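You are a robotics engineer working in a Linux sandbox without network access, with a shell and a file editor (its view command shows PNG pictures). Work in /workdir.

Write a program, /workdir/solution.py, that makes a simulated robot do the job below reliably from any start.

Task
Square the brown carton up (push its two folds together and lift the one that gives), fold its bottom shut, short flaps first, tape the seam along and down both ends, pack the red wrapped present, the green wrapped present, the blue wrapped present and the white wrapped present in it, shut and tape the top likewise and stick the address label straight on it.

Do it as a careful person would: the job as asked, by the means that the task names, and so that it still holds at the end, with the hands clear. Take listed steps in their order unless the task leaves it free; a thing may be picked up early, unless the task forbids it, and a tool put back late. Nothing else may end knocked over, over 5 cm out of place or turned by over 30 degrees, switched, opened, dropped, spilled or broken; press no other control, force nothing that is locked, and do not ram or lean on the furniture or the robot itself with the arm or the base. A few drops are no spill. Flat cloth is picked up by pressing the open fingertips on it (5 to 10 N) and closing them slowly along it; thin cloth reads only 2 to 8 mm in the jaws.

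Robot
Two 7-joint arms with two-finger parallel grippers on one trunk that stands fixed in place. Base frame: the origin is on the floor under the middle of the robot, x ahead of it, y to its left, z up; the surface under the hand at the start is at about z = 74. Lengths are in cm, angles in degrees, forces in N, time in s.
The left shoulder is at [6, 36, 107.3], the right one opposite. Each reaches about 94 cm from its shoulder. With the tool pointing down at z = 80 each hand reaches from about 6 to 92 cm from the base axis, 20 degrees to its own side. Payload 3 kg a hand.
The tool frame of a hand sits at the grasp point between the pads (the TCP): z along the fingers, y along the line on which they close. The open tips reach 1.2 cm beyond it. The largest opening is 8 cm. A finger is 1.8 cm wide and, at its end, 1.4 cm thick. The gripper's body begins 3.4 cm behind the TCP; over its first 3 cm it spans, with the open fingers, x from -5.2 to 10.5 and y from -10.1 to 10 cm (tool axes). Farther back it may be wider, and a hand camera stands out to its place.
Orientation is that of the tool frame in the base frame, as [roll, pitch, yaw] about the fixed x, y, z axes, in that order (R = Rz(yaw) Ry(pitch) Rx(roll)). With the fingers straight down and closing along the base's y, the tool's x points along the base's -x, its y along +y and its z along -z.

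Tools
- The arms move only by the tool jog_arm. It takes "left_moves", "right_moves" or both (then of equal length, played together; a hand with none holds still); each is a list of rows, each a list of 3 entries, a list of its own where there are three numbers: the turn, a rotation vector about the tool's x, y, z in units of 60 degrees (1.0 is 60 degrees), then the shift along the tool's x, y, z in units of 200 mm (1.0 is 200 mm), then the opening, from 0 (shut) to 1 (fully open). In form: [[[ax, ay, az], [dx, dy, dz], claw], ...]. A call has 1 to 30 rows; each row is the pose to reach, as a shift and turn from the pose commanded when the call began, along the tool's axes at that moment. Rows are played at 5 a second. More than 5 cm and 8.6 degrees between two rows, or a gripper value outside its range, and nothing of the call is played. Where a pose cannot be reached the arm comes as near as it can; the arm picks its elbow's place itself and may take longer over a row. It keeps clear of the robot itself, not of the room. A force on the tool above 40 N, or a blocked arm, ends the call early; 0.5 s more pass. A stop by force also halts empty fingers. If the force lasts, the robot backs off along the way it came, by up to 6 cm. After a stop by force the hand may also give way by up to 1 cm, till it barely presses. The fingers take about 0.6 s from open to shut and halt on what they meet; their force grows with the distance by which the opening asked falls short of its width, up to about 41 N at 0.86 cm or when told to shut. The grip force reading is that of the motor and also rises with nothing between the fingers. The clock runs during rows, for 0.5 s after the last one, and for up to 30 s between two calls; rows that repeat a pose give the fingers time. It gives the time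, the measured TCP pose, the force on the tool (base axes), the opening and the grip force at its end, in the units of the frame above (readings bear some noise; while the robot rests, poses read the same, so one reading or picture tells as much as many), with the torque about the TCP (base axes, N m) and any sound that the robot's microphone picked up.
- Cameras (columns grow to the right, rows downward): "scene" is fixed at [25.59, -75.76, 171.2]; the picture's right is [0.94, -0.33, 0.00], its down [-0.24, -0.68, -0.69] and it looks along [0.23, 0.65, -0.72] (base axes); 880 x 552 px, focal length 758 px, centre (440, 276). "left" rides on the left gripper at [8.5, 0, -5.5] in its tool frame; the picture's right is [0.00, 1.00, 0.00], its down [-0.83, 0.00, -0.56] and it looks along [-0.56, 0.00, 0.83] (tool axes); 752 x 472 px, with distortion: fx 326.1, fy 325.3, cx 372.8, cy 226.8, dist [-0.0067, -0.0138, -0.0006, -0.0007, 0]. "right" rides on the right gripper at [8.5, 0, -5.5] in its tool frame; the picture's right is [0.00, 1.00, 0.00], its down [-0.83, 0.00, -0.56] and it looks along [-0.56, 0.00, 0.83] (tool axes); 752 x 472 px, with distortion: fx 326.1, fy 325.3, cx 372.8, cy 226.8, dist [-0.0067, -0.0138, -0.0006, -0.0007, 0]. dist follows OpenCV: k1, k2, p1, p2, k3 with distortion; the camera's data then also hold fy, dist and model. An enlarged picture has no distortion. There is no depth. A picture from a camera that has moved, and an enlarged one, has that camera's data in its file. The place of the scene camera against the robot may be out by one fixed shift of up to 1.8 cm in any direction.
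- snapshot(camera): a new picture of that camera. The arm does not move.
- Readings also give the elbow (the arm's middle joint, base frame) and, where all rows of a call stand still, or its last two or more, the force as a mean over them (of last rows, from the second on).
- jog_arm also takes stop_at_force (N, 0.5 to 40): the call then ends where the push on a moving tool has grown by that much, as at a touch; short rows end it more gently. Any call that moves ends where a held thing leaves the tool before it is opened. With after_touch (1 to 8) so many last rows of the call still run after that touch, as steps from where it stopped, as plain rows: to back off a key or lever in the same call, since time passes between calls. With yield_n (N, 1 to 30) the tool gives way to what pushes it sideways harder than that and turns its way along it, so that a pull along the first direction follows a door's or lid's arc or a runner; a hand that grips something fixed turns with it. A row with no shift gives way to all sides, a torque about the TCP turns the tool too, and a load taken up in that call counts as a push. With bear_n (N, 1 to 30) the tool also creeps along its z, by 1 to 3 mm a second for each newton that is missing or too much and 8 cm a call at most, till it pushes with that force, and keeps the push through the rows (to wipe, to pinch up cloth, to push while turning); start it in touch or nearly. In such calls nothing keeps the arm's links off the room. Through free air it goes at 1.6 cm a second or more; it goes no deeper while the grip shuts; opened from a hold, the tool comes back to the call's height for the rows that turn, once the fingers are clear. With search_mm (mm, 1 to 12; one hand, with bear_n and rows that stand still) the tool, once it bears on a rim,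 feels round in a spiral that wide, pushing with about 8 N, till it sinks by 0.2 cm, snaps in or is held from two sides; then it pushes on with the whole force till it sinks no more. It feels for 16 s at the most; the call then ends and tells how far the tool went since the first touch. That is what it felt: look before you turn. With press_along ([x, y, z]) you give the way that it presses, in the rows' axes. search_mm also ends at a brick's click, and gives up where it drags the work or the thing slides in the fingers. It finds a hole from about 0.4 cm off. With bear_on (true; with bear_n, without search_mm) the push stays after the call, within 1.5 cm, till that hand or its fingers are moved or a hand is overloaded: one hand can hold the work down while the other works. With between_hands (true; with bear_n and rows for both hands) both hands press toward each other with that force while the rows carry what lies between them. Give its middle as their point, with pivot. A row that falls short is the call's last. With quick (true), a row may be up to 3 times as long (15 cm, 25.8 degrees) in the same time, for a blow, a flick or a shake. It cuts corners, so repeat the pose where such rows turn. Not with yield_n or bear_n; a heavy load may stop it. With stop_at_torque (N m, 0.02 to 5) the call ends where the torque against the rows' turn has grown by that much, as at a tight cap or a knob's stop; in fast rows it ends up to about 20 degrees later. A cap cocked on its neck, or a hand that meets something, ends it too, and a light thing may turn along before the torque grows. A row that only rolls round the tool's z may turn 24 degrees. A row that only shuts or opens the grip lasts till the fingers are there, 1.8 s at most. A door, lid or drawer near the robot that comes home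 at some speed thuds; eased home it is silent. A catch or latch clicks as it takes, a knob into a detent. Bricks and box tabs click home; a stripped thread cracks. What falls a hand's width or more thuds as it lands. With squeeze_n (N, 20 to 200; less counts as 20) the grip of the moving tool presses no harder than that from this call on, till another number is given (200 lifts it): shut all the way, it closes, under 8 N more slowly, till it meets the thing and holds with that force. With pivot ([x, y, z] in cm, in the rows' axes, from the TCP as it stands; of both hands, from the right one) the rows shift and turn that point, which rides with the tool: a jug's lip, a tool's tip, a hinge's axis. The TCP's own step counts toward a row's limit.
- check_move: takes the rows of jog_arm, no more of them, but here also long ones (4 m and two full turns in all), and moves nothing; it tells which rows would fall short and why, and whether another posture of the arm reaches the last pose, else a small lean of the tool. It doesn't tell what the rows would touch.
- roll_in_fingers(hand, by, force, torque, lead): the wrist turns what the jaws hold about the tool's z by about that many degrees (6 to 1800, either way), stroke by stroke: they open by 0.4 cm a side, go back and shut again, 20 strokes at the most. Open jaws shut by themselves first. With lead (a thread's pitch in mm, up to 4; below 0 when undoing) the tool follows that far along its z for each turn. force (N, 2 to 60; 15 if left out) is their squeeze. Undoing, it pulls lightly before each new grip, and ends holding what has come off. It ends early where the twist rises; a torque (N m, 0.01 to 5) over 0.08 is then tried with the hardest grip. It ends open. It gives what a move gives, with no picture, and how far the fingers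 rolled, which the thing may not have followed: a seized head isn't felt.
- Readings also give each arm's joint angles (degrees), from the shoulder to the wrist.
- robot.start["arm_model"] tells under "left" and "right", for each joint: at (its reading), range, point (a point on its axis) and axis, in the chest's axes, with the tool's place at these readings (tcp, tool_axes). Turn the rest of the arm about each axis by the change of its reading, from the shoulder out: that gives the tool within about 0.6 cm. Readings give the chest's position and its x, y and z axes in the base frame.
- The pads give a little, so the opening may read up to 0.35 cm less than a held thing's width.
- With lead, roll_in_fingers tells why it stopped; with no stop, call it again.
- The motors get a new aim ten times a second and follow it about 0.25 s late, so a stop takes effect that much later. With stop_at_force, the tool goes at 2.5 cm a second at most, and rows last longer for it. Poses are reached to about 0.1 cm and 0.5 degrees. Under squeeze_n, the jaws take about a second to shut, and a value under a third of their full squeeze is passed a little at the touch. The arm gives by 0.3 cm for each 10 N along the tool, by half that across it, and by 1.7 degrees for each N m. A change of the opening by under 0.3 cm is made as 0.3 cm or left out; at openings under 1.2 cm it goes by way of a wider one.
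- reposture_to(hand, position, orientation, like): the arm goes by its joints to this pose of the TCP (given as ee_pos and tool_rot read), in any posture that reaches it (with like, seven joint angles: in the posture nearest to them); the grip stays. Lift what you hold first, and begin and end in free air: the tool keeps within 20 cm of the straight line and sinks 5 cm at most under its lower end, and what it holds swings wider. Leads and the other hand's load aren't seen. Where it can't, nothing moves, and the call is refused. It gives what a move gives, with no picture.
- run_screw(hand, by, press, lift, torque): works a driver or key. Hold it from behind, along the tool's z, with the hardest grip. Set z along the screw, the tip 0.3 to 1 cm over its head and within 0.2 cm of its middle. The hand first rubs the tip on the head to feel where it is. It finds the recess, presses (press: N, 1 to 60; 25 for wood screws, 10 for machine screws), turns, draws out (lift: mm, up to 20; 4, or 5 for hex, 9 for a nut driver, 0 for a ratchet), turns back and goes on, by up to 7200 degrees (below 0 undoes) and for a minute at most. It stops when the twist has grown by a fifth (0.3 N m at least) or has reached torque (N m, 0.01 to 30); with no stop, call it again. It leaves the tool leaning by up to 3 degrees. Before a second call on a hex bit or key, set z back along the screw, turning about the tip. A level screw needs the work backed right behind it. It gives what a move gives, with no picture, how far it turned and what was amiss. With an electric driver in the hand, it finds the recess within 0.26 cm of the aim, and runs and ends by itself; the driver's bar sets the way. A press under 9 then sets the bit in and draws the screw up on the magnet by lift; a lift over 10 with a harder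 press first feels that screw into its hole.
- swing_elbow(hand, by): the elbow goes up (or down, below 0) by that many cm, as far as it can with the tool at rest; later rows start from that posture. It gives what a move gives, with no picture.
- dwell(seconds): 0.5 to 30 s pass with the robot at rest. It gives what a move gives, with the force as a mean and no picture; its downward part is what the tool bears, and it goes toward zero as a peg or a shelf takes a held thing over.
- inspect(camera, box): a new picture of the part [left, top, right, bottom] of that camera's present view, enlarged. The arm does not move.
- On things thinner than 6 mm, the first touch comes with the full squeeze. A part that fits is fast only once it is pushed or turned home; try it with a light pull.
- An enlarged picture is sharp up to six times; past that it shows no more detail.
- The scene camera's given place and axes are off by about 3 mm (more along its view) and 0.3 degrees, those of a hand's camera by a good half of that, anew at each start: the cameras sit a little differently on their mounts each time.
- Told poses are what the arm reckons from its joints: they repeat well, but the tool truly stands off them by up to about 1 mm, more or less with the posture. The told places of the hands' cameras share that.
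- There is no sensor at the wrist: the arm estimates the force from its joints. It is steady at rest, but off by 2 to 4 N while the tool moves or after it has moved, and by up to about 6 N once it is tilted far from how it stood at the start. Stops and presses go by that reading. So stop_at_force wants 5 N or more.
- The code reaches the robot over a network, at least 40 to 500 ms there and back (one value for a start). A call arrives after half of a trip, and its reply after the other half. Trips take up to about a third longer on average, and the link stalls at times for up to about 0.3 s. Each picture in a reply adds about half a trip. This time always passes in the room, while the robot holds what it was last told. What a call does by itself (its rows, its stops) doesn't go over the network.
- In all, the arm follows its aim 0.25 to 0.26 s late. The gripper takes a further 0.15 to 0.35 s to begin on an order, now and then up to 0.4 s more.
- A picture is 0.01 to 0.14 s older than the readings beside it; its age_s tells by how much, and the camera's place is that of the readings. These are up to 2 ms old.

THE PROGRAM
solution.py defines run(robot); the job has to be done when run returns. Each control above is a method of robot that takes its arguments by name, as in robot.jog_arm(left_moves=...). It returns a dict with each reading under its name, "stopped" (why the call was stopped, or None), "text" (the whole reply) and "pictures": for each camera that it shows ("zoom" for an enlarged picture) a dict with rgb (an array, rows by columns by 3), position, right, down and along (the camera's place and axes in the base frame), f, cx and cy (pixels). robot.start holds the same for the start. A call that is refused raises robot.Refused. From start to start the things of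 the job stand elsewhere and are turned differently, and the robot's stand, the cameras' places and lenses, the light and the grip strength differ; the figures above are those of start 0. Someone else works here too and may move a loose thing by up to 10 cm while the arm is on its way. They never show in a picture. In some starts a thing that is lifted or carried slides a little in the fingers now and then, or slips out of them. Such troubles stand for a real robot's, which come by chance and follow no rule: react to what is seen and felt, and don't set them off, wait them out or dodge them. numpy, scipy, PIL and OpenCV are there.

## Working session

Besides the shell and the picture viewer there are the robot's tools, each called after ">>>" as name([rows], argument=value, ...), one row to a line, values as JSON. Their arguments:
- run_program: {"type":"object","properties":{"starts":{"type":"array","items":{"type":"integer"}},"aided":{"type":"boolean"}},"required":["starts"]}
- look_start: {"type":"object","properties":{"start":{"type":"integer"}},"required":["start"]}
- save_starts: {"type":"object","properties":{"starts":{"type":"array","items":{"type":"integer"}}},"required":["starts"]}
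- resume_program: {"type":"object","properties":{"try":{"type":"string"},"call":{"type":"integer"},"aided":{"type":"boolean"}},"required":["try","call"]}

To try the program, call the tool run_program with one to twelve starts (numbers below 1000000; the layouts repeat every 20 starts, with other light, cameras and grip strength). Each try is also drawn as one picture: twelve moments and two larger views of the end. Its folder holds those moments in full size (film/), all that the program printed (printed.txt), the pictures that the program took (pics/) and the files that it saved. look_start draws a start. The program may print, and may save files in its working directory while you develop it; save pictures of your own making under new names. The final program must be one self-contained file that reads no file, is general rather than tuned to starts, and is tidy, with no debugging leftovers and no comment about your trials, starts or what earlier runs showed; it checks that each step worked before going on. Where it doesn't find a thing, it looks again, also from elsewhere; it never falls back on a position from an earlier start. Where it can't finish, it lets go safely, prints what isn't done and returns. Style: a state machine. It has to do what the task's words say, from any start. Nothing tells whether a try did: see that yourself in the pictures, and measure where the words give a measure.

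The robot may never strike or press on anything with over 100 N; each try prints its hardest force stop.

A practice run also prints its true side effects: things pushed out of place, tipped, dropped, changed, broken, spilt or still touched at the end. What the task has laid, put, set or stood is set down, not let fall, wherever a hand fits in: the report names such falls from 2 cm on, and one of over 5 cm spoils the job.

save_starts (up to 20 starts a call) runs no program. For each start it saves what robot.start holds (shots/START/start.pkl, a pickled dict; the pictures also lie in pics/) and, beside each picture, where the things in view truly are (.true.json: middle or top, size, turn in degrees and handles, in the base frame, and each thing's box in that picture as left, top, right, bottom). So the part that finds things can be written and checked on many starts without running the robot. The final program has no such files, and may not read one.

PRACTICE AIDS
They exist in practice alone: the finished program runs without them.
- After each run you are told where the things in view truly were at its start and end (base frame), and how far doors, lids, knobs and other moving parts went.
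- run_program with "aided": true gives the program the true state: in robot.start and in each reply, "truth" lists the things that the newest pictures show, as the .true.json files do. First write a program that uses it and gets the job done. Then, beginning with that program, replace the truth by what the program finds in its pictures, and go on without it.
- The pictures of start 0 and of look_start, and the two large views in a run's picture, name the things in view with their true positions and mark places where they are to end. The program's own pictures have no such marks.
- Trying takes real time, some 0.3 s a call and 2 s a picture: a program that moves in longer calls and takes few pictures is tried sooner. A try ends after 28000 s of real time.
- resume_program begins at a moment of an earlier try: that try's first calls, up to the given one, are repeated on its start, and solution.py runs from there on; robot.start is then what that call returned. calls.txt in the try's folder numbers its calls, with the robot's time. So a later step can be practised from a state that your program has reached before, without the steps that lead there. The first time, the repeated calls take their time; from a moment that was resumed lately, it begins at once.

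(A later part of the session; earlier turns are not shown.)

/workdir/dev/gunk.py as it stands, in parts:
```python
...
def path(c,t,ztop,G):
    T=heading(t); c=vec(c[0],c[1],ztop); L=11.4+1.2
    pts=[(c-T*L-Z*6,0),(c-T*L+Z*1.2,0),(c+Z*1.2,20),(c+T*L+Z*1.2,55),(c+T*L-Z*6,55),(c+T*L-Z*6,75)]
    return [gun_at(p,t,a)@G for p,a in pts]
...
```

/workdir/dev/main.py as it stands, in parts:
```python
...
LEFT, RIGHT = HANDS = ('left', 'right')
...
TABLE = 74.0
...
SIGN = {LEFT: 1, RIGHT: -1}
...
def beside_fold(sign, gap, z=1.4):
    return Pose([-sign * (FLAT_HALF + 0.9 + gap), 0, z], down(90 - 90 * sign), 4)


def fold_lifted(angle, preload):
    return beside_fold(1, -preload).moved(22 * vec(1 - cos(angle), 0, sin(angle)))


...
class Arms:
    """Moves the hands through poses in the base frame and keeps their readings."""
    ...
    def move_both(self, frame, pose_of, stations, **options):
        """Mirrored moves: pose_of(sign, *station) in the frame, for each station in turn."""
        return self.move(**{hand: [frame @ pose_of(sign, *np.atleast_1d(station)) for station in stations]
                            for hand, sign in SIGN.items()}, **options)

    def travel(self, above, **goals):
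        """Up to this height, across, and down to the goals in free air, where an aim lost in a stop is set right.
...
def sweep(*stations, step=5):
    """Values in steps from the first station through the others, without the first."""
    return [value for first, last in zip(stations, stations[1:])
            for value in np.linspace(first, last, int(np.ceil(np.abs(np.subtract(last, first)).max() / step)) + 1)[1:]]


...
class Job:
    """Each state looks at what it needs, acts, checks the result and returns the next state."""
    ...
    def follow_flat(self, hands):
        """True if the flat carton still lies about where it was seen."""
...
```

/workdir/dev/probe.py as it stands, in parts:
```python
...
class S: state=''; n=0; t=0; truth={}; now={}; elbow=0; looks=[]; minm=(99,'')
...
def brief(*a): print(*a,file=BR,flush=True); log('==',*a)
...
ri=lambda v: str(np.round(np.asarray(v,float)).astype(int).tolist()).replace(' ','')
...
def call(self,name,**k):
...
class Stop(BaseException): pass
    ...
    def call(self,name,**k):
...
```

```bash
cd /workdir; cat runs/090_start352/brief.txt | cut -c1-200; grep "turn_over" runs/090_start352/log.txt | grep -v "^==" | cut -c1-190
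```

```text
>turn_over #160 t300 
#172 ['turn_over:1830'] l[-5,17,7] r[8,-20,2]
#173 ['turn_over:1833'] r[9,-18,0]
#174 ['turn_over:1834'] r[4,-20,1]
#175 ['turn_over:1835'] r[3,-20,2]
#176 ['turn_over:1836'] l[1,20,12] r[4,-20,6]
 #188 carton [48.0,4.9,25.4] z84 sh-3 L[1,6] S[2,-2] m0.77 | err [0.0,-0.1,0.0] 0.4 th87 [0,1,-1,1]
>open_long_flaps #188 t345 
 #199 carton [47.8,5.3,25.6] z84 sh-3 L[-64,-65] S[2,-2] m0.76 | err [0.0,0.3,0.0] 0.6 th87 [-65,-64,-1,1]
>pack #199 t362 
END #199 t362 real144 elbow39/54 margin(13, 'lJ4#170') done3
#161 t301  turn_over:1826 | l[44.7,18.1,114.0] F[1,0,1] o7.99 g0 q[12,-24,11,133,4,71,-44]
#162 t303  turn_over:1826 | l[50.5,20.8,103.3] F[0,0,1] o7.99 g0 q[10,-10,9,136,2,54,-48]
#163 t303  turn_over:1826 | l[50.5,20.8,103.2] F[1,0,1] o7.99 g0 q[10,-11,9,136,2,54,-48]
#164 t305  turn_over:1827 | l[50.6,20.8,103.2] F[2,0,2] o7.99 g0 q[14,-15,2,145,23,40,-66] | r[45.0,-6.9,115.2] F[0,-1,0] o7.84 g0 q[42,-18,-10,129,16,61,-50]
#165 t306  turn_over:1827 | l[50.6,20.8,103.3] F[5,1,3] o7.99 g0 q[24,-18,-11,150,64,34,-103] | r[48.8,-6.9,109.9] F[0,-2,1] o7.84 g0 q[47,-10,-24,131,48,60,-94]
#166 t308  turn_over:1827 | l[50.6,20.8,103.2] F[4,0,2] o7.99 g0 q[27,-17,-17,151,82,39,-121] | r[50.6,-6.9,107.3] F[0,-2,1] o7.84 g0 q[46,0,-29,127,62,71,-115]
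#167 t309  turn_over:1827 | l[50.6,20.8,103.2] F[6,0,3] o7.99 g0 q[27,-15,-22,153,95,50,-136] | r[52.5,-7.0,104.7] F[-1,-3,1] o7.84 g0 q[45,12,-34,121,73,88,-131]
#168 t310  turn_over:1827 | l[50.6,20.7,101.4] F[7,1,3] o7.99 g0 q[27,-10,-25,153,101,59,-144] | r[53.3,-7.0,101.5] F[0,-3,2] o7.84 g0 q[40,21,-32,117,77,97,-139]
#169 t311  turn_over:1827 | l[50.6,20.8,99.4] F[6,1,3] o7.99 g0 q[27,-7,-25,153,103,61,-147] | r[53.4,-7.0,99.6] F[0,-4,2] o7.84 g0 q[40,23,-31,117,78,97,-141]
#170 t313  turn_over:1828 | l[43.4,14.7,90.5] F[7,2,3] o7.99 g0 q[32,3,-19,161,122,66,-165] | r[52.3,-4.7,90.6] F[0,-4,2] o7.84 g0 q[40,34,-28,116,83,95,-149]
#171 t316  turn_over:1829 | l[43.5,14.7,85.5] F[7,2,4] o7.99 g0 q[31,15,-19,158,125,74,-170] | r[52.3,-4.7,85.6] F[0,-3,2] o7.84 g0 q[39,40,-27,113,85,95,-153]
#172 t317  turn_over:1830 | l[44.0,13.2,85.5] F[-5,17,7] o7.99 g0 q[32,15,-17,156,126,73,-169] | r[51.9,-3.5,85.5] F[8,-20,2] o7.88 g2 q[39,40,-26,114,86,93,-152]
#173 t319  turn_over:1833 | l[44.1,13.3,92.6] F[-3,16,0] o7.99 g0 q[32,-1,-17,160,122,62,-162] | r[51.9,-3.5,92.8] F[9,-18,0] o7.88 g2 q[42,30,-28,117,83,93,-147]
#174 t326  turn_over:1834 | l[44.2,13.4,92.6] F[0,18,1] o7.99 g0 q[26,-1,-10,160,124,62,18] | r[51.7,-3.5,92.8] F[4,-20,1] o7.88 g2 q[42,31,-29,117,83,94,33]
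#175 t328  turn_over:1835 | l[44.3,13.4,82.3] F[2,17,3] o7.99 g0 q[27,22,-13,154,129,76,7] | r[51.8,-3.5,82.5] F[3,-20,2] o7.88 g1 q[39,44,-25,112,87,94,25]
#176 t330  turn_over:1836 | l[44.3,13.4,81.1] F[1,20,12] o7.99 g0 q[27,25,-13,153,129,78,6] | r[51.8,-3.5,81.1] F[4,-20,6] o7.88 g2 q[38,46,-25,110,88,94,24]
#177 t331  turn_over:1837 | l[43.5,14.7,81.0] F[7,0,2] o7.99 g0 q[26,25,-14,154,127,78,5] | r[52.4,-4.7,81.1] F[-1,-2,1] o7.84 g0 q[37,47,-25,110,87,95,24]
#178 t336  turn_over:1838 | l[49.8,22.4,102.6] F[7,2,2] o7.99 g0 q[16,-5,-22,155,105,80,-62] | r[54.2,-8.7,102.8] F[-1,-3,2] o7.84 g0 q[32,27,-28,114,84,111,-52]
```

```bash
cd /workdir; cat > solution.py <<'E'
import sys; sys.path.insert(0,'/workdir/dev')
import probe
from probe import *
move0=Arms.move
def move(self,left=None,right=None,**k):
    if S.state=='square' and right is None and isinstance(left,list) and len(left)>20:
        o=[]
        try:
            for i in range(0,len(left),2):
                move0(self,left=left[i:i+2],**k)
                F=self.force; T=S.job.flat.R
                o.append('%d:%.0f/%.0f/%.0f'%(round(35*(i+2)/len(left)),(F[LEFT]@T)[0],(F[RIGHT]@T)[0],F[LEFT][2]))
                if 4<=i<=14:
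                    self.call('snapshot',camera=LEFT); o[-1]+='(th%.0f tilt%.0f)'%(S.truth['brown carton left wall']['now'],S.truth['brown carton'].get('tilt',-1))
        finally: brief('profile',*o)
        return False
    return move0(self,left,right,**k)
Arms.move=move
def run(robot):
    probe.run(robot, stop=lambda name,job: name in('stand_up','look_again'))
E
```

```text
(no output)
```

>>> run_program(starts=[324,330,347,346], aided=true)

```text
start 324: the program ran to its end; ended at 74 s after 48 calls; force stops 0; side effects: none; picture: runs/091_start324/film.png
truly, at the start (base frame, cm): brown carton middle [57.1, -10.7, 74.2], turned -75.0 degrees; wrapped present middle [45.0, 24.7, 76.5], turned -9.0 degrees; brown carton inside top [52.8, -11.8, 81.8], turned -75.0 degrees; wrapped present middle [54.8, 22.6, 76.7], turned -16.0 degrees; wrapped present middle [43.3, 16.4, 76.2], turned -14.0 degrees; wrapped present middle [53.1, 14.4, 76.4], turned -7.0 degrees; address label middle [73.9, 22.5, 81.5], turned -91.0 degrees; present board middle [49.1, 19.5, 74.4], turned -12.0 degrees; brown carton back wall middle [60.9, -25.1, 75.1], turned to 178.0 degrees (shut 90.0, open 0.0); brown carton back bottom flap middle [52.4, -27.4, 75.1], turned to 0.0 degrees (shut 90.0, open 0.0); brown carton right wall middle [61.8, -28.6, 74.4], turned to 2.0 degrees (shut 90.0, open 0.0); brown carton front bottom flap middle [48.5, -12.9, 74.2], turned to 0.0 degrees (shut 90.0, open 0.0); brown carton right bottom flap middle [53.6, -30.7, 74.4], turned to -0.0 degrees (shut 90.0, open 0.0); brown carton left wall middle [56.2, -7.3, 74.8], turned to 2.0 degrees (shut 90.0, open 0.0); label feeder middle [76.5, 22.5, 77.7], turned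 -91.0 degrees; brown carton left bottom flap middle [48.0, -9.4, 74.8], turned to 0.0 degrees (shut 90.0, open 0.0)
truly, at the end (base frame, cm): brown carton middle [55.5, -7.3, 74.2], turned -87.0 degrees; brown carton inside top [51.0, -7.5, 81.8], turned -87.0 degrees; wrapped present middle [53.1, 14.4, 76.4], turned -7.0 degrees; address label middle [73.9, 22.5, 81.5], turned -91.0 degrees; brown carton left wall middle [55.1, 0.8, 81.3], turned to 65.6 degrees (shut 90.0, open 0.0); brown carton left top flap middle [63.6, 1.2, 81.3], turned to 0.0 degrees (shut 90.0, open 0.0); brown carton left bottom flap middle [46.6, 0.4, 81.3], turned to 0.0 degrees (shut 90.0, open 0.0); brown carton right wall middle [56.1, -21.5, 81.1], turned to 65.6 degrees (shut 90.0, open 0.0); brown carton right top flap middle [64.6, -21.0, 81.1], turned to 1.1 degrees (shut 90.0, open 0.0); brown carton right bottom flap middle [47.7, -21.9, 81.1], turned to 0.1 degrees (shut 90.0, open 0.0); red tape gun middle [60.6, -47.8, 76.9], turned 16.0 degrees; present board middle [49.1, 19.5, 74.4], turned -12.0 degrees; brown carton back wall middle [55.8, -13.4, 88.2], turned to 114.4 degrees (shut 90.0, open 0.0); brown carton back top flap middle [64.6, -13.0, 88.2], turned to 0.1 degrees (shut 90.0, open 0.0); brown carton back bottom flap middle [46.9, -13.8, 88.2], turned to 0.1 degrees (shut 90.0, open 0.0); brown carton front top flap middle [64.4, -6.8, 74.2], turned to 0.7 degrees (shut 90.0, open 0.0)
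truly, parts that move: brown carton back wall turns from 90 (shut) to 0 (open) degrees: 178 at the start, 45 to 178 on the way, 114.4 at the end; brown carton back bottom flap turns from 90 (shut) to 0 (open) degrees: 0 at the start, 0 to 0.1 on the way, 0.1 at the end; brown carton right wall turns from 90 (shut) to 0 (open) degrees: 2 at the start, 2 to 135 on the way, 65.6 at the end; brown carton front bottom flap turns from 90 (shut) to 0 (open) degrees: 0 at the start, 0 to 0 on the way, 0 at the end; brown carton right bottom flap turns from 90 (shut) to 0 (open) degrees: -0 at the start, -0 to 0.1 on the way, 0.1 at the end; brown carton left wall turns from 90 (shut) to 0 (open) degrees: 2 at the start, 2 to 135 on the way, 65.6 at the end; brown carton left bottom flap turns from 90 (shut) to 0 (open) degrees: 0 at the start, 0 to 0 on the way, 0 at the end; brown carton back top flap turns from 90 (shut) to 0 (open) degrees: 0 at the start, 0 to 0.1 on the way, 0.1 at the end

start 330: the program ran to its end; ended at 95 s after 63 calls; force stops 0; side effects: none; picture: runs/091_start330/film.png
truly, at the start (base frame, cm): brown carton middle [61.5, -6.0, 74.2], turned -90.0 degrees; wrapped present middle [60.8, 24.4, 76.5], turned -83.0 degrees; brown carton inside top [57.0, -6.0, 81.8], turned -90.0 degrees; wrapped present middle [61.4, 14.4, 76.7], turned -90.0 degrees; wrapped present middle [52.4, 23.8, 76.2], turned -88.0 degrees; wrapped present middle [53.0, 13.8, 76.4], turned -81.0 degrees; address label middle [75.4, 19.5, 81.5], turned -90.0 degrees; brown carton back wall middle [61.5, -21.0, 75.1], turned to 178.0 degrees (shut 90.0, open 0.0); brown carton back bottom flap middle [52.6, -21.0, 75.1], turned to 0.0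 degrees (shut 90.0, open 0.0); brown carton back top flap middle [70.4, -21.0, 75.1], turned to 0.0 degrees (shut 90.0, open 0.0); brown carton left wall middle [61.5, -2.5, 74.8], turned to 2.0 degrees (shut 90.0, open 0.0); brown carton right wall middle [61.5, -24.5, 74.4], turned to 2.0 degrees (shut 90.0, open 0.0); brown carton front bottom flap middle [52.6, -6.0, 74.2], turned to 0.0 degrees (shut 90.0, open 0.0); brown carton front top flap middle [70.4, -6.0, 74.2], turned to 0.0 degrees (shut 90.0, open 0.0); brown carton left bottom flap middle [53.0, -2.5, 74.8], turned to 0.0 degrees (shut 90.0, open 0.0); brown carton right bottom flap middle [53.0, -24.5, 74.4], turned to -0.0 degrees (shut 90.0, open 0.0)
truly, at the end (base frame, cm): brown carton middle [54.0, -5.1, 74.2], turned -96.0 degrees; wrapped present middle [60.8, 24.4, 76.5], turned -83.0 degrees; brown carton inside top [49.6, -4.6, 81.8], turned -96.0 degrees; wrapped present middle [61.4, 14.4, 76.7], turned -90.0 degrees; wrapped present middle [52.4, 23.8, 76.2], turned -88.0 degrees; wrapped present middle [53.0, 13.8, 76.4], turned -81.0 degrees; address label middle [75.4, 19.5, 81.5], turned -90.0 degrees; brown carton left wall middle [54.9, 2.8, 81.2], turned to 64.2 degrees (shut 90.0, open 0.0); brown carton left top flap middle [63.4, 1.8, 81.2], turned to 0.1 degrees (shut 90.0, open 0.0); brown carton left bottom flap middle [46.5, 3.7, 81.2], turned to 0.1 degrees (shut 90.0, open 0.0); brown carton right wall middle [52.5, -19.5, 81.0], turned to 64.2 degrees (shut 90.0, open 0.0); present board middle [56.9, 19.1, 74.4], turned -86.0 degrees; brown carton right top flap middle [60.9, -20.4, 81.0], turned to 0.2 degrees (shut 90.0, open 0.0); brown carton right bottom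 flap middle [44.0, -18.5, 81.0], turned to 0.0 degrees (shut 90.0, open 0.0); brown carton back wall middle [53.3, -11.6, 88.1], turned to 115.8 degrees (shut 90.0, open 0.0); red tape gun middle [63.5, -43.0, 76.9], turned 10.0 degrees
truly, parts that move: brown carton back wall turns from 90 (shut) to 0 (open) degrees: 178 at the start, 45.3 to 178 on the way, 115.8 at the end; brown carton back bottom flap turns from 90 (shut) to 0 (open) degrees: 0 at the start, 0 to 0.3 on the way, 0.3 at the end; brown carton back top flap turns from 90 (shut) to 0 (open) degrees: 0 at the start, 0 to 0 on the way, 0 at the end; brown carton left wall turns from 90 (shut) to 0 (open) degrees: 2 at the start, 2 to 134.7 on the way, 64.2 at the end; brown carton right wall turns from 90 (shut) to 0 (open) degrees: 2 at the start, 2 to 134.7 on the way, 64.2 at the end; brown carton front bottom flap turns from 90 (shut) to 0 (open) degrees: 0 at the start, 0 to 0 on the way, 0 at the end; brown carton front top flap turns from 90 (shut) to 0 (open) degrees: 0 at the start, 0 to 0.1 on the way, 0.1 at the end; brown carton left bottom flap turns from 90 (shut) to 0 (open) degrees: 0 at the start, 0 to 0.1 on the way, 0.1 at the end

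start 347: the program ran to its end; ended at 79 s after 57 calls; force stops 1, the hardest at 40 N; side effects: none; picture: runs/091_start347/film.png
truly, at the start (base frame, cm): brown carton middle [65.4, -2.6, 74.2], turned -116.0 degrees; wrapped present middle [60.7, 30.6, 76.5], turned -101.0 degrees; brown carton inside top [61.4, -0.6, 81.8], turned -116.0 degrees; wrapped present middle [58.2, 20.9, 76.7], turned -108.0 degrees; wrapped present middle [52.6, 32.7, 76.2], turned -106.0 degrees; wrapped present middle [50.1, 23.0, 76.4], turned -99.0 degrees; address label middle [75.4, 19.5, 81.5], turned -90.0 degrees; brown carton back top flap middle [66.8, -19.9, 75.1], turned to 0.0 degrees (shut 90.0, open 0.0); brown carton back wall middle [58.8, -16.0, 75.1], turned to 178.0 degrees (shut 90.0, open 0.0); present board middle [55.4, 26.8, 74.4], turned -104.0 degrees; brown carton back bottom flap middle [50.8, -12.1, 75.1], turned to 0.0 degrees (shut 90.0, open 0.0); brown carton front top flap middle [73.4, -6.5, 74.2], turned to 0.0 degrees (shut 90.0, open 0.0); brown carton left top flap middle [74.6, -3.1, 74.8], turned to 0.0 degrees (shut 90.0, open 0.0); brown carton left wall middle [66.9, 0.6, 74.8], turned to 2.0 degrees (shut 90.0, open 0.0); brown carton front bottom flap middle [57.4, 1.4, 74.2], turned to 0.0 degrees (shut 90.0, open 0.0); brown carton left bottom flap middle [59.3, 4.3, 74.8], turned to 0.0 degrees (shut 90.0, open 0.0)
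truly, at the end (base frame, cm): brown carton middle [54.5, -2.8, 74.2], turned -85.0 degrees; wrapped present middle [60.7, 30.6, 76.5], turned -101.0 degrees; brown carton inside top [50.0, -3.2, 81.9], turned -85.0 degrees; wrapped present middle [58.2, 20.9, 76.7], turned -108.0 degrees; wrapped present middle [52.6, 32.7, 76.2], turned -106.0 degrees; wrapped present middle [50.1, 23.0, 76.4], turned -99.0 degrees; address label middle [75.4, 19.5, 81.5], turned -90.0 degrees; brown carton left wall middle [54.1, 0.7, 74.9], turned to 2.4 degrees (shut 90.0, open 0.0); brown carton right wall middle [56.2, -21.2, 74.5], turned to 2.4 degrees (shut 90.0, open 0.0); brown carton left bottom flap middle [45.7, -0.1, 74.9], turned to 0.3 degrees (shut 90.0, open 0.0); brown carton left top flap middle [62.6, 1.5, 74.9], turned to 0.3 degrees (shut 90.0, open 0.0); red tape gun middle [63.5, -43.0, 76.9], turned 10.0 degrees; brown carton back wall middle [55.8, -17.7, 75.2], turned to 177.6 degrees (shut 90.0, open 0.0); brown carton right bottom flap middle [47.7, -22.0, 74.5], turned to 0.0 degrees (shut 90.0, open 0.0); brown carton right top flap middle [64.6, -20.4, 74.5], turned to -0.0 degrees (shut 90.0, open 0.0); brown carton back bottom flap middle [47.0, -18.5, 75.2], turned to 0.1 degrees (shut 90.0, open 0.0)
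truly, parts that move: brown carton back top flap turns from 90 (shut) to 0 (open) degrees: 0 at the start, 0 to 0 on the way, 0 at the end; brown carton back wall turns from 90 (shut) to 0 (open) degrees: 178 at the start, 167.5 to 178 on the way, 177.6 at the end; brown carton back bottom flap turns from 90 (shut) to 0 (open) degrees: 0 at the start, 0 to 0.1 on the way, 0.1 at the end; brown carton front top flap turns from 90 (shut) to 0 (open) degrees: 0 at the start, 0 to 0 on the way, -0 at the end; brown carton left top flap turns from 90 (shut) to 0 (open) degrees: 0 at the start, 0 to 0.3 on the way, 0.3 at the end; brown carton left wall turns from 90 (shut) to 0 (open) degrees: 2 at the start, 2 to 12.5 on the way, 2.4 at the end; brown carton front bottom flap turns from 90 (shut) to 0 (open) degrees: 0 at the start, 0 to 0 on the way, -0 at the end; brown carton left bottom flap turns from 90 (shut) to 0 (open) degrees: 0 at the start, 0 to 0.3 on the way, 0.3 at the end
square: stopped in row 2 (right hand): the force on the tool passed its limit at 40 N (the readings are from after the stop)

start 346: the program ran to its end; ended at 68 s after 50 calls; force stops 0; side effects: none; picture: runs/091_start346/film.png
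truly, at the start (base frame, cm): brown carton middle [47.6, -9.4, 74.2], turned -63.0 degrees; wrapped present middle [37.7, 16.4, 76.5], turned 97.0 degrees; brown carton inside top [43.7, -11.5, 81.8], turned -63.0 degrees; wrapped present middle [37.0, 26.4, 76.7], turned 90.0 degrees; wrapped present middle [46.1, 17.1, 76.2], turned 92.0 degrees; wrapped present middle [45.3, 27.0, 76.4], turned 99.0 degrees; address label middle [65.1, 25.2, 81.5], turned -78.0 degrees; brown carton back wall middle [54.5, -22.7, 75.1], turned to 178.0 degrees (shut 90.0, open 0.0); brown carton back top flap middle [62.4, -18.6, 75.1], turned to 0.0 degrees (shut 90.0, open 0.0); brown carton front top flap middle [55.5, -5.3, 74.2], turned to 0.0 degrees (shut 90.0, open 0.0); brown carton back bottom flap middle [46.7, -26.8, 75.1], turned to 0.0 degrees (shut 90.0, open 0.0); brown carton left top flap middle [53.5, -2.4, 74.8], turned to 0.0 degrees (shut 90.0, open 0.0); brown carton left wall middle [46.0, -6.3, 74.8], turned to 2.0 degrees (shut 90.0, open 0.0); brown carton front bottom flap middle [39.8, -13.5, 74.2], turned to 0.0 degrees (shut 90.0, open 0.0); brown carton left bottom flap middle [38.5, -10.2, 74.8], turned to 0.0 degrees (shut 90.0, open 0.0); label feeder middle [67.7, 25.8, 77.7], turned -78.0 degrees
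truly, at the end (base frame, cm): brown carton middle [50.6, -4.9, 74.2], turned -87.0 degrees; wrapped present middle [37.7, 16.4, 76.5], turned 97.0 degrees; brown carton inside top [46.2, -5.1, 81.9], turned -87.0 degrees; wrapped present middle [46.1, 17.1, 76.2], turned 92.0 degrees; address label middle [65.1, 25.2, 81.5], turned -78.0 degrees; brown carton left wall middle [50.2, 3.0, 81.2], turned to 63.5 degrees (shut 90.0, open 0.0); brown carton left top flap middle [58.7, 3.4, 81.2], turned to 0.0 degrees (shut 90.0, open 0.0); brown carton left bottom flap middle [41.7, 2.5, 81.2], turned to 0.0 degrees (shut 90.0, open 0.0); brown carton right wall middle [51.4, -19.4, 81.0], turned to 63.5 degrees (shut 90.0, open 0.0); brown carton right top flap middle [59.9, -18.8, 81.0], turned to 1.1 degrees (shut 90.0, open 0.0); brown carton right bottom flap middle [42.9, -19.8, 81.0], turned to 0.0 degrees (shut 90.0, open 0.0); red tape gun middle [57.2, -46.2, 76.9], turned 25.0 degrees; present board middle [41.5, 21.7, 74.4], turned 94.0 degrees; brown carton back wall middle [51.0, -11.5, 88.0], turned to 116.5 degrees (shut 90.0, open 0.0); brown carton back top flap middle [59.9, -11.1, 88.0], turned to 0.1 degrees (shut 90.0, open 0.0); brown carton back bottom flap middle [42.1, -12.0, 88.0], turned to 0.1 degrees (shut 90.0, open 0.0)
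truly, parts that move: brown carton back wall turns from 90 (shut) to 0 (open) degrees: 178 at the start, 45.2 to 178 on the way, 116.5 at the end; brown carton back top flap turns from 90 (shut) to 0 (open) degrees: 0 at the start, 0 to 0.1 on the way, 0.1 at the end; brown carton front top flap turns from 90 (shut) to 0 (open) degrees: 0 at the start, 0 to 1.3 on the way, 1 at the end; brown carton back bottom flap turns from 90 (shut) to 0 (open) degrees: 0 at the start, 0 to 0.1 on the way, 0.1 at the end; brown carton left top flap turns from 90 (shut) to 0 (open) degrees: 0 at the start, 0 to 0 on the way, 0 at the end; brown carton left wall turns from 90 (shut) to 0 (open) degrees: 2 at the start, 2 to 134.8 on the way, 63.5 at the end; brown carton front bottom flap turns from 90 (shut) to 0 (open) degrees: 0 at the start, 0 to 0 on the way, 0 at the end; brown carton left bottom flap turns from 90 (shut) to 0 (open) degrees: 0 at the start, 0 to 0 on the way, 0 at the end
```

```bash
cd /workdir; grep -H "profile\|TROUBLE" runs/091*/brief.txt | cut -c1-520
```

```text
runs/091_start324/brief.txt:profile 3:-16/16/-1 6:-16/16/-1 9:-15/16/0(th10 tilt8) 12:-17/17/-0(th13 tilt11) 15:-17/16/2(th16 tilt14) 18:-20/17/3(th19 tilt18) 20:-17/18/4(th22 tilt21) 23:-19/18/5(th25 tilt23) 26:-17/18/5 29:-19/18/8 32:-17/18/8 35:-16/18/9
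runs/091_start330/brief.txt:profile 3:-17/15/0 6:-18/16/1 9:-16/16/1(th10 tilt8) 12:-19/16/1(th13 tilt11) 15:-17/17/2(th16 tilt14) 18:-18/17/4(th19 tilt17) 20:-19/17/4(th22 tilt21) 23:-19/17/6(th25 tilt23) 26:-19/17/7 29:-19/18/8 32:-18/17/11 35:-19/18/11
runs/091_start346/brief.txt:profile 3:-16/17/0 6:-18/18/1 9:-17/18/2(th10 tilt8) 12:-17/18/3(th13 tilt11) 15:-17/18/2(th16 tilt14) 18:-18/19/3(th19 tilt17) 20:-19/20/5(th22 tilt20) 23:-19/20/6(th26 tilt24) 26:-18/20/7 29:-17/20/8 32:-18/20/10 35:-17/20/10
runs/091_start347/brief.txt:profile 3:-16/15/-2 6:-17/16/-2 9:-18/18/-1(th2 tilt5) 12:-19/19/-1(th2 tilt7) 15:-21/20/1(th2 tilt8)
runs/091_start347/brief.txt:TROUBLE #53 square stopped in row 2 (right hand): the force on the tool passed its limit at 40 N (the readings are from after the stop)
```

```bash
cd /workdir; cat > solution.py <<'E'
import sys; sys.path.insert(0,'/workdir/dev')
import probe
from probe import *
def square(self):
    arms=self.arms
    arms.travel(TABLE + 20, **{hand: self.flat @ beside_fold(sign, 1, 16) for hand, sign in SIGN.items()})
    self.follow_flat(HANDS); flat=self.flat
    arms.move_both(flat, beside_fold, [(1, 4)], step=2.5)
    arms.move_both(flat, beside_fold, [(1, 1.4)], step=0.5, stop_at_force=10)
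    for preload in (0.56,0.64,0.72,0.8,0.88,0.96):
        arms.move_both(flat, beside_fold, [-preload], step=0.25)
        f0=[(arms.force[h]@flat.R)[0] for h in HANDS]
        arms.move(left=[flat @ fold_lifted(angle, preload) for angle in sweep(0, 7.5, step=1.5)])
        f1=[(arms.force[h]@flat.R)[0] for h in HANDS]
        arms.call('snapshot',camera=LEFT)
        brief('profile',preload,ri(f0),ri(f1),'th%.1f tilt%.0f'%(S.truth['brown carton left wall']['now'],S.truth['brown carton'].get('tilt',-1)))
        arms.move(left=[flat @ fold_lifted(angle, preload) for angle in sweep(7.5, 0, step=1.5)])
        arms.move_both(flat, beside_fold, [0.2], step=0.25)
    raise Stop
Job.square=square
def run(robot):
    probe.run(robot, stop=lambda name,job: name in('stand_up','look_again'))
E
```

```text
(no output)
```

>>> run_program(starts=[324,268,347,346], aided=true)

```text
start 324: the program ran to its end; ended at 106 s after 70 calls; force stops 0; side effects: none; picture: runs/092_start324/film.png
truly, at the start (base frame, cm): brown carton middle [57.1, -10.7, 74.2], turned -75.0 degrees; wrapped present middle [45.0, 24.7, 76.5], turned -9.0 degrees; brown carton inside top [52.8, -11.8, 81.8], turned -75.0 degrees; wrapped present middle [54.8, 22.6, 76.7], turned -16.0 degrees; wrapped present middle [43.3, 16.4, 76.2], turned -14.0 degrees; wrapped present middle [53.1, 14.4, 76.4], turned -7.0 degrees; address label middle [73.9, 22.5, 81.5], turned -91.0 degrees; present board middle [49.1, 19.5, 74.4], turned -12.0 degrees; brown carton back wall middle [60.9, -25.1, 75.1], turned to 178.0 degrees (shut 90.0, open 0.0); brown carton back bottom flap middle [52.4, -27.4, 75.1], turned to 0.0 degrees (shut 90.0, open 0.0); brown carton right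 wall middle [61.8, -28.6, 74.4], turned to 2.0 degrees (shut 90.0, open 0.0); brown carton front bottom flap middle [48.5, -12.9, 74.2], turned to 0.0 degrees (shut 90.0, open 0.0); brown carton right bottom flap middle [53.6, -30.7, 74.4], turned to -0.0 degrees (shut 90.0, open 0.0); brown carton left wall middle [56.2, -7.3, 74.8], turned to 2.0 degrees (shut 90.0, open 0.0); label feeder middle [76.5, 22.5, 77.7], turned -91.0 degrees; brown carton left bottom flap middle [48.0, -9.4, 74.8], turned to 0.0 degrees (shut 90.0, open 0.0)
truly, at the end (base frame, cm): brown carton middle [57.0, -7.1, 74.2], turned -91.0 degrees; wrapped present middle [53.1, 14.4, 76.4], turned -7.0 degrees; address label middle [73.9, 22.5, 81.5], turned -91.0 degrees; brown carton left wall middle [57.1, -3.5, 74.8], turned to 2.0 degrees (shut 90.0, open 0.0); brown carton right wall middle [56.6, -25.6, 74.4], turned to 2.0 degrees (shut 90.0, open 0.0); brown carton left top flap middle [65.6, -3.7, 74.8], turned to 0.0 degrees (shut 90.0, open 0.0); brown carton right bottom flap middle [48.1, -25.4, 74.4], turned to -0.0 degrees (shut 90.0, open 0.0); brown carton back wall middle [56.7, -22.0, 75.1], turned to 178.0 degrees (shut 90.0, open 0.0); brown carton left bottom flap middle [48.6, -3.3, 74.8], turned to 0.0 degrees (shut 90.0, open 0.0); brown carton right top flap middle [65.1, -25.8, 74.4], turned to 0.1 degrees (shut 90.0, open 0.0); red tape gun middle [60.6, -47.8, 76.9], turned 16.0 degrees; brown carton front top flap middle [65.9, -7.3, 74.2], turned to 0.1 degrees (shut 90.0, open 0.0); brown carton back bottom flap middle [47.8, -21.8, 75.1], turned to 0.0 degrees (shut 90.0, open 0.0); brown carton back top flap middle [65.5, -22.3, 75.1], turned to 0.0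 degrees (shut 90.0, open 0.0); brown carton front bottom flap middle [48.1, -6.8, 74.2], turned to 0.0 degrees (shut 90.0, open 0.0); present board middle [49.1, 19.5, 74.4], turned -12.0 degrees
truly, parts that move: brown carton back wall turns from 90 (shut) to 0 (open) degrees: 178 at the start, 171.1 to 178 on the way, 178 at the end; brown carton back bottom flap turns from 90 (shut) to 0 (open) degrees: 0 at the start, 0 to 0 on the way, 0 at the end; brown carton right wall turns from 90 (shut) to 0 (open) degrees: 2 at the start, 2 to 8.9 on the way, 2 at the end; brown carton front bottom flap turns from 90 (shut) to 0 (open) degrees: 0 at the start, 0 to 0 on the way, 0 at the end; brown carton right bottom flap turns from 90 (shut) to 0 (open) degrees: -0 at the start, -0 to -0 on the way, -0 at the end; brown carton left wall turns from 90 (shut) to 0 (open) degrees: 2 at the start, 2 to 8.9 on the way, 2 at the end; brown carton left bottom flap turns from 90 (shut) to 0 (open) degrees: 0 at the start, 0 to 0 on the way, 0 at the end; brown carton back top flap turns from 90 (shut) to 0 (open) degrees: 0 at the start, 0 to 0 on the way, 0 at the end

start 268: the program ran to its end; ended at 104 s after 70 calls; force stops 0; side effects: none; picture: runs/092_start268/film.png
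truly, at the start (base frame, cm): brown carton middle [51.9, -9.2, 74.2], turned -114.0 degrees; wrapped present middle [37.4, 21.9, 76.5], turned 6.0 degrees; brown carton inside top [47.9, -7.4, 81.8], turned -114.0 degrees; wrapped present middle [47.4, 22.4, 76.7], turned -1.0 degrees; wrapped present middle [37.8, 13.5, 76.2], turned 1.0 degrees; wrapped present middle [47.8, 14.0, 76.4], turned 8.0 degrees; address label middle [65.8, 24.2, 81.5], turned -72.0 degrees; label feeder middle [68.3, 25.0, 77.7], turned -72.0 degrees; brown carton back top flap middle [53.9, -26.5, 75.1], turned to 0.0 degrees (shut 90.0, open 0.0); brown carton back wall middle [45.8, -22.9, 75.1], turned to 178.0 degrees (shut 90.0, open 0.0); brown carton front top flap middle [60.0, -12.9, 74.2], turned to 0.0 degrees (shut 90.0, open 0.0); present board middle [42.6, 18.0, 74.4], turned 3.0 degrees; brown carton left top flap middle [61.1, -9.5, 74.8], turned to 0.0 degrees (shut 90.0, open 0.0); carton leaflet middle [82.5, -14.8, 87.3], turned -77.0 degrees; brown carton left wall middle [53.4, -6.0, 74.8], turned to 2.0 degrees (shut 90.0, open 0.0); red tape gun middle [47.6, -45.4, 76.9], turned 9.0 degrees
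truly, at the end (base frame, cm): brown carton middle [55.9, -5.2, 74.2], turned -83.0 degrees; wrapped present middle [37.4, 21.9, 76.5], turned 6.0 degrees; brown carton inside top [51.5, -5.7, 81.8], turned -83.0 degrees; wrapped present middle [47.4, 22.4, 76.7], turned -1.0 degrees; wrapped present middle [37.8, 13.5, 76.2], turned 1.0 degrees; wrapped present middle [47.8, 14.0, 76.4], turned 8.0 degrees; address label middle [65.8, 24.2, 81.5], turned -72.0 degrees; brown carton right wall middle [58.3, -23.6, 74.4], turned to 2.0 degrees (shut 90.0, open 0.0); brown carton left wall middle [55.5, -1.7, 74.8], turned to 2.0 degrees (shut 90.0, open 0.0); brown carton left top flap middle [63.9, -0.6, 74.8], turned to 0.0 degrees (shut 90.0, open 0.0); brown carton right top flap middle [66.7, -22.5, 74.4], turned to 0.0 degrees (shut 90.0, open 0.0); brown carton back wall middle [57.8, -20.0, 75.1], turned to 178.0 degrees (shut 90.0, open 0.0); brown carton right bottom flap middle [49.8, -24.6, 74.4], turned to -0.0 degrees (shut 90.0, open 0.0); brown carton left bottom flap middle [47.1, -2.7, 74.8], turned to 0.0 degrees (shut 90.0, open 0.0); brown carton back top flap middle [66.6, -18.9, 75.1], turned to 0.0 degrees (shut 90.0, open 0.0); brown carton front top flap middle [64.8, -4.1, 74.2], turned to 0.1 degrees (shut 90.0, open 0.0)
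truly, parts that move: brown carton back top flap turns from 90 (shut) to 0 (open) degrees: 0 at the start, 0 to 0 on the way, 0 at the end; brown carton back wall turns from 90 (shut) to 0 (open) degrees: 178 at the start, 170.9 to 178 on the way, 178 at the end; brown carton front top flap turns from 90 (shut) to 0 (open) degrees: 0 at the start, 0 to 0.1 on the way, 0.1 at the end; brown carton left top flap turns from 90 (shut) to 0 (open) degrees: 0 at the start, 0 to 0 on the way, 0 at the end; brown carton left wall turns from 90 (shut) to 0 (open) degrees: 2 at the start, 2 to 9.1 on the way, 2 at the end; brown carton back bottom flap turns from 90 (shut) to 0 (open) degrees: 0 at the start, 0 to 0.1 on the way, 0.1 at the end; brown carton right bottom flap turns from 90 (shut) to 0 (open) degrees: -0 at the start, -0 to -0 on the way, -0 at the end; brown carton front bottom flap turns from 90 (shut) to 0 (open) degrees: 0 at the start, 0 to 0.1 on the way, 0.1 at the end

start 347: the program ran to its end; ended at 99 s after 73 calls; force stops 0; side effects: none; picture: runs/092_start347/film.png
truly, at the start (base frame, cm): brown carton middle [65.4, -2.6, 74.2], turned -116.0 degrees; wrapped present middle [60.7, 30.6, 76.5], turned -101.0 degrees; brown carton inside top [61.4, -0.6, 81.8], turned -116.0 degrees; wrapped present middle [58.2, 20.9, 76.7], turned -108.0 degrees; wrapped present middle [52.6, 32.7, 76.2], turned -106.0 degrees; wrapped present middle [50.1, 23.0, 76.4], turned -99.0 degrees; address label middle [75.4, 19.5, 81.5], turned -90.0 degrees; brown carton back top flap middle [66.8, -19.9, 75.1], turned to 0.0 degrees (shut 90.0, open 0.0); brown carton back wall middle [58.8, -16.0, 75.1], turned to 178.0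 degrees (shut 90.0, open 0.0); present board middle [55.4, 26.8, 74.4], turned -104.0 degrees; brown carton back bottom flap middle [50.8, -12.1, 75.1], turned to 0.0 degrees (shut 90.0, open 0.0); brown carton front top flap middle [73.4, -6.5, 74.2], turned to 0.0 degrees (shut 90.0, open 0.0); brown carton left top flap middle [74.6, -3.1, 74.8], turned to 0.0 degrees (shut 90.0, open 0.0); brown carton left wall middle [66.9, 0.6, 74.8], turned to 2.0 degrees (shut 90.0, open 0.0); brown carton front bottom flap middle [57.4, 1.4, 74.2], turned to 0.0 degrees (shut 90.0, open 0.0); brown carton left bottom flap middle [59.3, 4.3, 74.8], turned to 0.0 degrees (shut 90.0, open 0.0)
truly, at the end (base frame, cm): brown carton middle [54.3, -3.1, 74.2], turned -85.0 degrees; wrapped present middle [60.7, 30.6, 76.5], turned -101.0 degrees; brown carton inside top [49.9, -3.5, 81.8], turned -85.0 degrees; wrapped present middle [58.2, 20.9, 76.7], turned -108.0 degrees; wrapped present middle [52.6, 32.7, 76.2], turned -106.0 degrees; wrapped present middle [50.1, 23.0, 76.4], turned -99.0 degrees; address label middle [75.4, 19.5, 81.5], turned -90.0 degrees; brown carton right wall middle [56.1, -21.5, 74.4], turned to 2.0 degrees (shut 90.0, open 0.0); brown carton left wall middle [54.0, 0.4, 74.8], turned to 2.0 degrees (shut 90.0, open 0.0); brown carton right top flap middle [64.5, -20.7, 74.4], turned to 0.0 degrees (shut 90.0, open 0.0); brown carton left bottom flap middle [45.5, -0.4, 74.8], turned to 0.0 degrees (shut 90.0, open 0.0); brown carton back wall middle [55.7, -18.0, 75.1], turned to 178.0 degrees (shut 90.0, open 0.0); brown carton left top flap middle [62.4, 1.2, 74.8], turned to 0.0 degrees (shut 90.0, open 0.0); brown carton right bottom flap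 middle [47.6, -22.3, 74.4], turned to -0.0 degrees (shut 90.0, open 0.0); brown carton back top flap middle [64.6, -17.1, 75.1], turned to 0.0 degrees (shut 90.0, open 0.0); brown carton front bottom flap middle [45.5, -3.9, 74.2], turned to 0.0 degrees (shut 90.0, open 0.0)
truly, parts that move: brown carton back top flap turns from 90 (shut) to 0 (open) degrees: 0 at the start, 0 to 0 on the way, 0 at the end; brown carton back wall turns from 90 (shut) to 0 (open) degrees: 178 at the start, 171 to 178 on the way, 178 at the end; brown carton back bottom flap turns from 90 (shut) to 0 (open) degrees: 0 at the start, 0 to 0.1 on the way, 0.1 at the end; brown carton front top flap turns from 90 (shut) to 0 (open) degrees: 0 at the start, 0 to 0 on the way, 0 at the end; brown carton left top flap turns from 90 (shut) to 0 (open) degrees: 0 at the start, 0 to 0 on the way, 0 at the end; brown carton left wall turns from 90 (shut) to 0 (open) degrees: 2 at the start, 2 to 9 on the way, 2 at the end; brown carton front bottom flap turns from 90 (shut) to 0 (open) degrees: 0 at the start, 0 to 0 on the way, 0 at the end; brown carton left bottom flap turns from 90 (shut) to 0 (open) degrees: 0 at the start, 0 to 0 on the way, 0 at the end

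start 346: the program ran to its end; ended at 96 s after 73 calls; force stops 0; side effects: none; picture: runs/092_start346/film.png
truly, at the start (base frame, cm): brown carton middle [47.6, -9.4, 74.2], turned -63.0 degrees; wrapped present middle [37.7, 16.4, 76.5], turned 97.0 degrees; brown carton inside top [43.7, -11.5, 81.8], turned -63.0 degrees; wrapped present middle [37.0, 26.4, 76.7], turned 90.0 degrees; wrapped present middle [46.1, 17.1, 76.2], turned 92.0 degrees; wrapped present middle [45.3, 27.0, 76.4], turned 99.0 degrees; address label middle [65.1, 25.2, 81.5], turned -78.0 degrees; brown carton back wall middle [54.5, -22.7, 75.1], turned to 178.0 degrees (shut 90.0, open 0.0); brown carton back top flap middle [62.4, -18.6, 75.1], turned to 0.0 degrees (shut 90.0, open 0.0); brown carton front top flap middle [55.5, -5.3, 74.2], turned to 0.0 degrees (shut 90.0, open 0.0); brown carton back bottom flap middle [46.7, -26.8, 75.1], turned to 0.0 degrees (shut 90.0, open 0.0); brown carton left top flap middle [53.5, -2.4, 74.8], turned to 0.0 degrees (shut 90.0, open 0.0); brown carton left wall middle [46.0, -6.3, 74.8], turned to 2.0 degrees (shut 90.0, open 0.0); brown carton front bottom flap middle [39.8, -13.5, 74.2], turned to 0.0 degrees (shut 90.0, open 0.0); brown carton left bottom flap middle [38.5, -10.2, 74.8], turned to 0.0 degrees (shut 90.0, open 0.0); label feeder middle [67.7, 25.8, 77.7], turned -78.0 degrees
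truly, at the end (base frame, cm): brown carton middle [51.1, -5.3, 74.2], turned -89.0 degrees; brown carton inside top [46.7, -5.4, 81.8], turned -89.0 degrees; wrapped present middle [37.0, 26.4, 76.7], turned 90.0 degrees; wrapped present middle [46.1, 17.1, 76.2], turned 92.0 degrees; address label middle [65.1, 25.2, 81.5], turned -78.0 degrees; brown carton right wall middle [51.5, -23.9, 74.4], turned to 2.0 degrees (shut 90.0, open 0.0); brown carton left wall middle [51.1, -1.8, 74.8], turned to 2.0 degrees (shut 90.0, open 0.0); brown carton right top flap middle [60.0, -23.7, 74.4], turned to 0.0 degrees (shut 90.0, open 0.0); brown carton back wall middle [51.4, -20.3, 75.1], turned to 178.0 degrees (shut 90.0, open 0.0); brown carton left top flap middle [59.6, -1.7, 74.8], turned to 0.0 degrees (shut 90.0, open 0.0); brown carton left bottom flap middle [42.6, -2.0, 74.8], turned to 0.0 degrees (shut 90.0, open 0.0); brown carton right bottom flap middle [43.0, -24.0, 74.4], turned to 0.0 degrees (shut 90.0, open 0.0); red tape gun middle [57.2, -46.2, 76.9], turned 25.0 degrees; brown carton back top flap middle [60.3, -20.2, 75.1], turned to 0.0 degrees (shut 90.0, open 0.0); brown carton back bottom flap middle [42.5, -20.5, 75.1], turned to 0.0 degrees (shut 90.0, open 0.0); brown carton front top flap middle [60.0, -5.2, 74.2], turned to 0.1 degrees (shut 90.0, open 0.0)
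truly, parts that move: brown carton back wall turns from 90 (shut) to 0 (open) degrees: 178 at the start, 171.1 to 178 on the way, 178 at the end; brown carton back top flap turns from 90 (shut) to 0 (open) degrees: 0 at the start, 0 to 0 on the way, 0 at the end; brown carton front top flap turns from 90 (shut) to 0 (open) degrees: 0 at the start, 0 to 0.1 on the way, 0.1 at the end; brown carton back bottom flap turns from 90 (shut) to 0 (open) degrees: 0 at the start, 0 to 0 on the way, 0 at the end; brown carton left top flap turns from 90 (shut) to 0 (open) degrees: 0 at the start, 0 to 0 on the way, 0 at the end; brown carton left wall turns from 90 (shut) to 0 (open) degrees: 2 at the start, 2 to 8.9 on the way, 2 at the end; brown carton front bottom flap turns from 90 (shut) to 0 (open) degrees: 0 at the start, 0 to 0 on the way, 0 at the end; brown carton left bottom flap turns from 90 (shut) to 0 (open) degrees: 0 at the start, 0 to 0 on the way, 0 at the end
```

```bash
cd /workdir; grep -H "profile\|TROUBLE" runs/092*/brief.txt | cut -c1-220
```

```text
runs/092_start268/brief.txt:profile 0.56 [-13,9] [-13,12] th2.0 tilt4
runs/092_start268/brief.txt:profile 0.64 [-12,12] [-14,13] th2.0 tilt4
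runs/092_start268/brief.txt:profile 0.72 [-15,14] [-14,15] th2.1 tilt4
runs/092_start268/brief.txt:profile 0.8 [-17,15] [-17,16] th8.8 tilt7
runs/092_start268/brief.txt:profile 0.88 [-21,17] [-19,17] th8.9 tilt7
runs/092_start268/brief.txt:profile 0.96 [-20,18] [-20,18] th9.1 tilt7
runs/092_start324/brief.txt:profile 0.56 [-12,13] [-13,13] th2.0 tilt4
runs/092_start324/brief.txt:profile 0.64 [-11,14] [-15,14] th2.0 tilt4
runs/092_start324/brief.txt:profile 0.72 [-13,16] [-15,17] th2.2 tilt4
runs/092_start324/brief.txt:profile 0.8 [-16,16] [-16,15] th8.8 tilt7
runs/092_start324/brief.txt:profile 0.88 [-19,18] [-20,19] th8.9 tilt7
runs/092_start324/brief.txt:profile 0.96 [-19,21] [-19,22] th8.7 tilt7
runs/092_start346/brief.txt:profile 0.56 [-10,14] [-13,15] th2.0 tilt4
runs/092_start346/brief.txt:profile 0.64 [-14,14] [-17,17] th2.0 tilt4
runs/092_start346/brief.txt:profile 0.72 [-15,18] [-16,18] th8.9 tilt7
runs/092_start346/brief.txt:profile 0.8 [-18,21] [-17,20] th8.8 tilt7
runs/092_start346/brief.txt:profile 0.88 [-19,20] [-21,22] th8.8 tilt7
runs/092_start346/brief.txt:profile 0.96 [-21,22] [-20,23] th8.9 tilt7
runs/092_start347/brief.txt:profile 0.56 [-14,13] [-14,14] th2.0 tilt4
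runs/092_start347/brief.txt:profile 0.64 [-14,14] [-15,16] th2.0 tilt4
runs/092_start347/brief.txt:profile 0.72 [-15,15] [-17,16] th2.0 tilt4
runs/092_start347/brief.txt:profile 0.8 [-19,17] [-17,18] th8.9 tilt7
runs/092_start347/brief.txt:profile 0.88 [-18,19] [-19,19] th9.0 tilt7
runs/092_start347/brief.txt:profile 0.96 [-20,23] [-21,22] th8.8 tilt7
```

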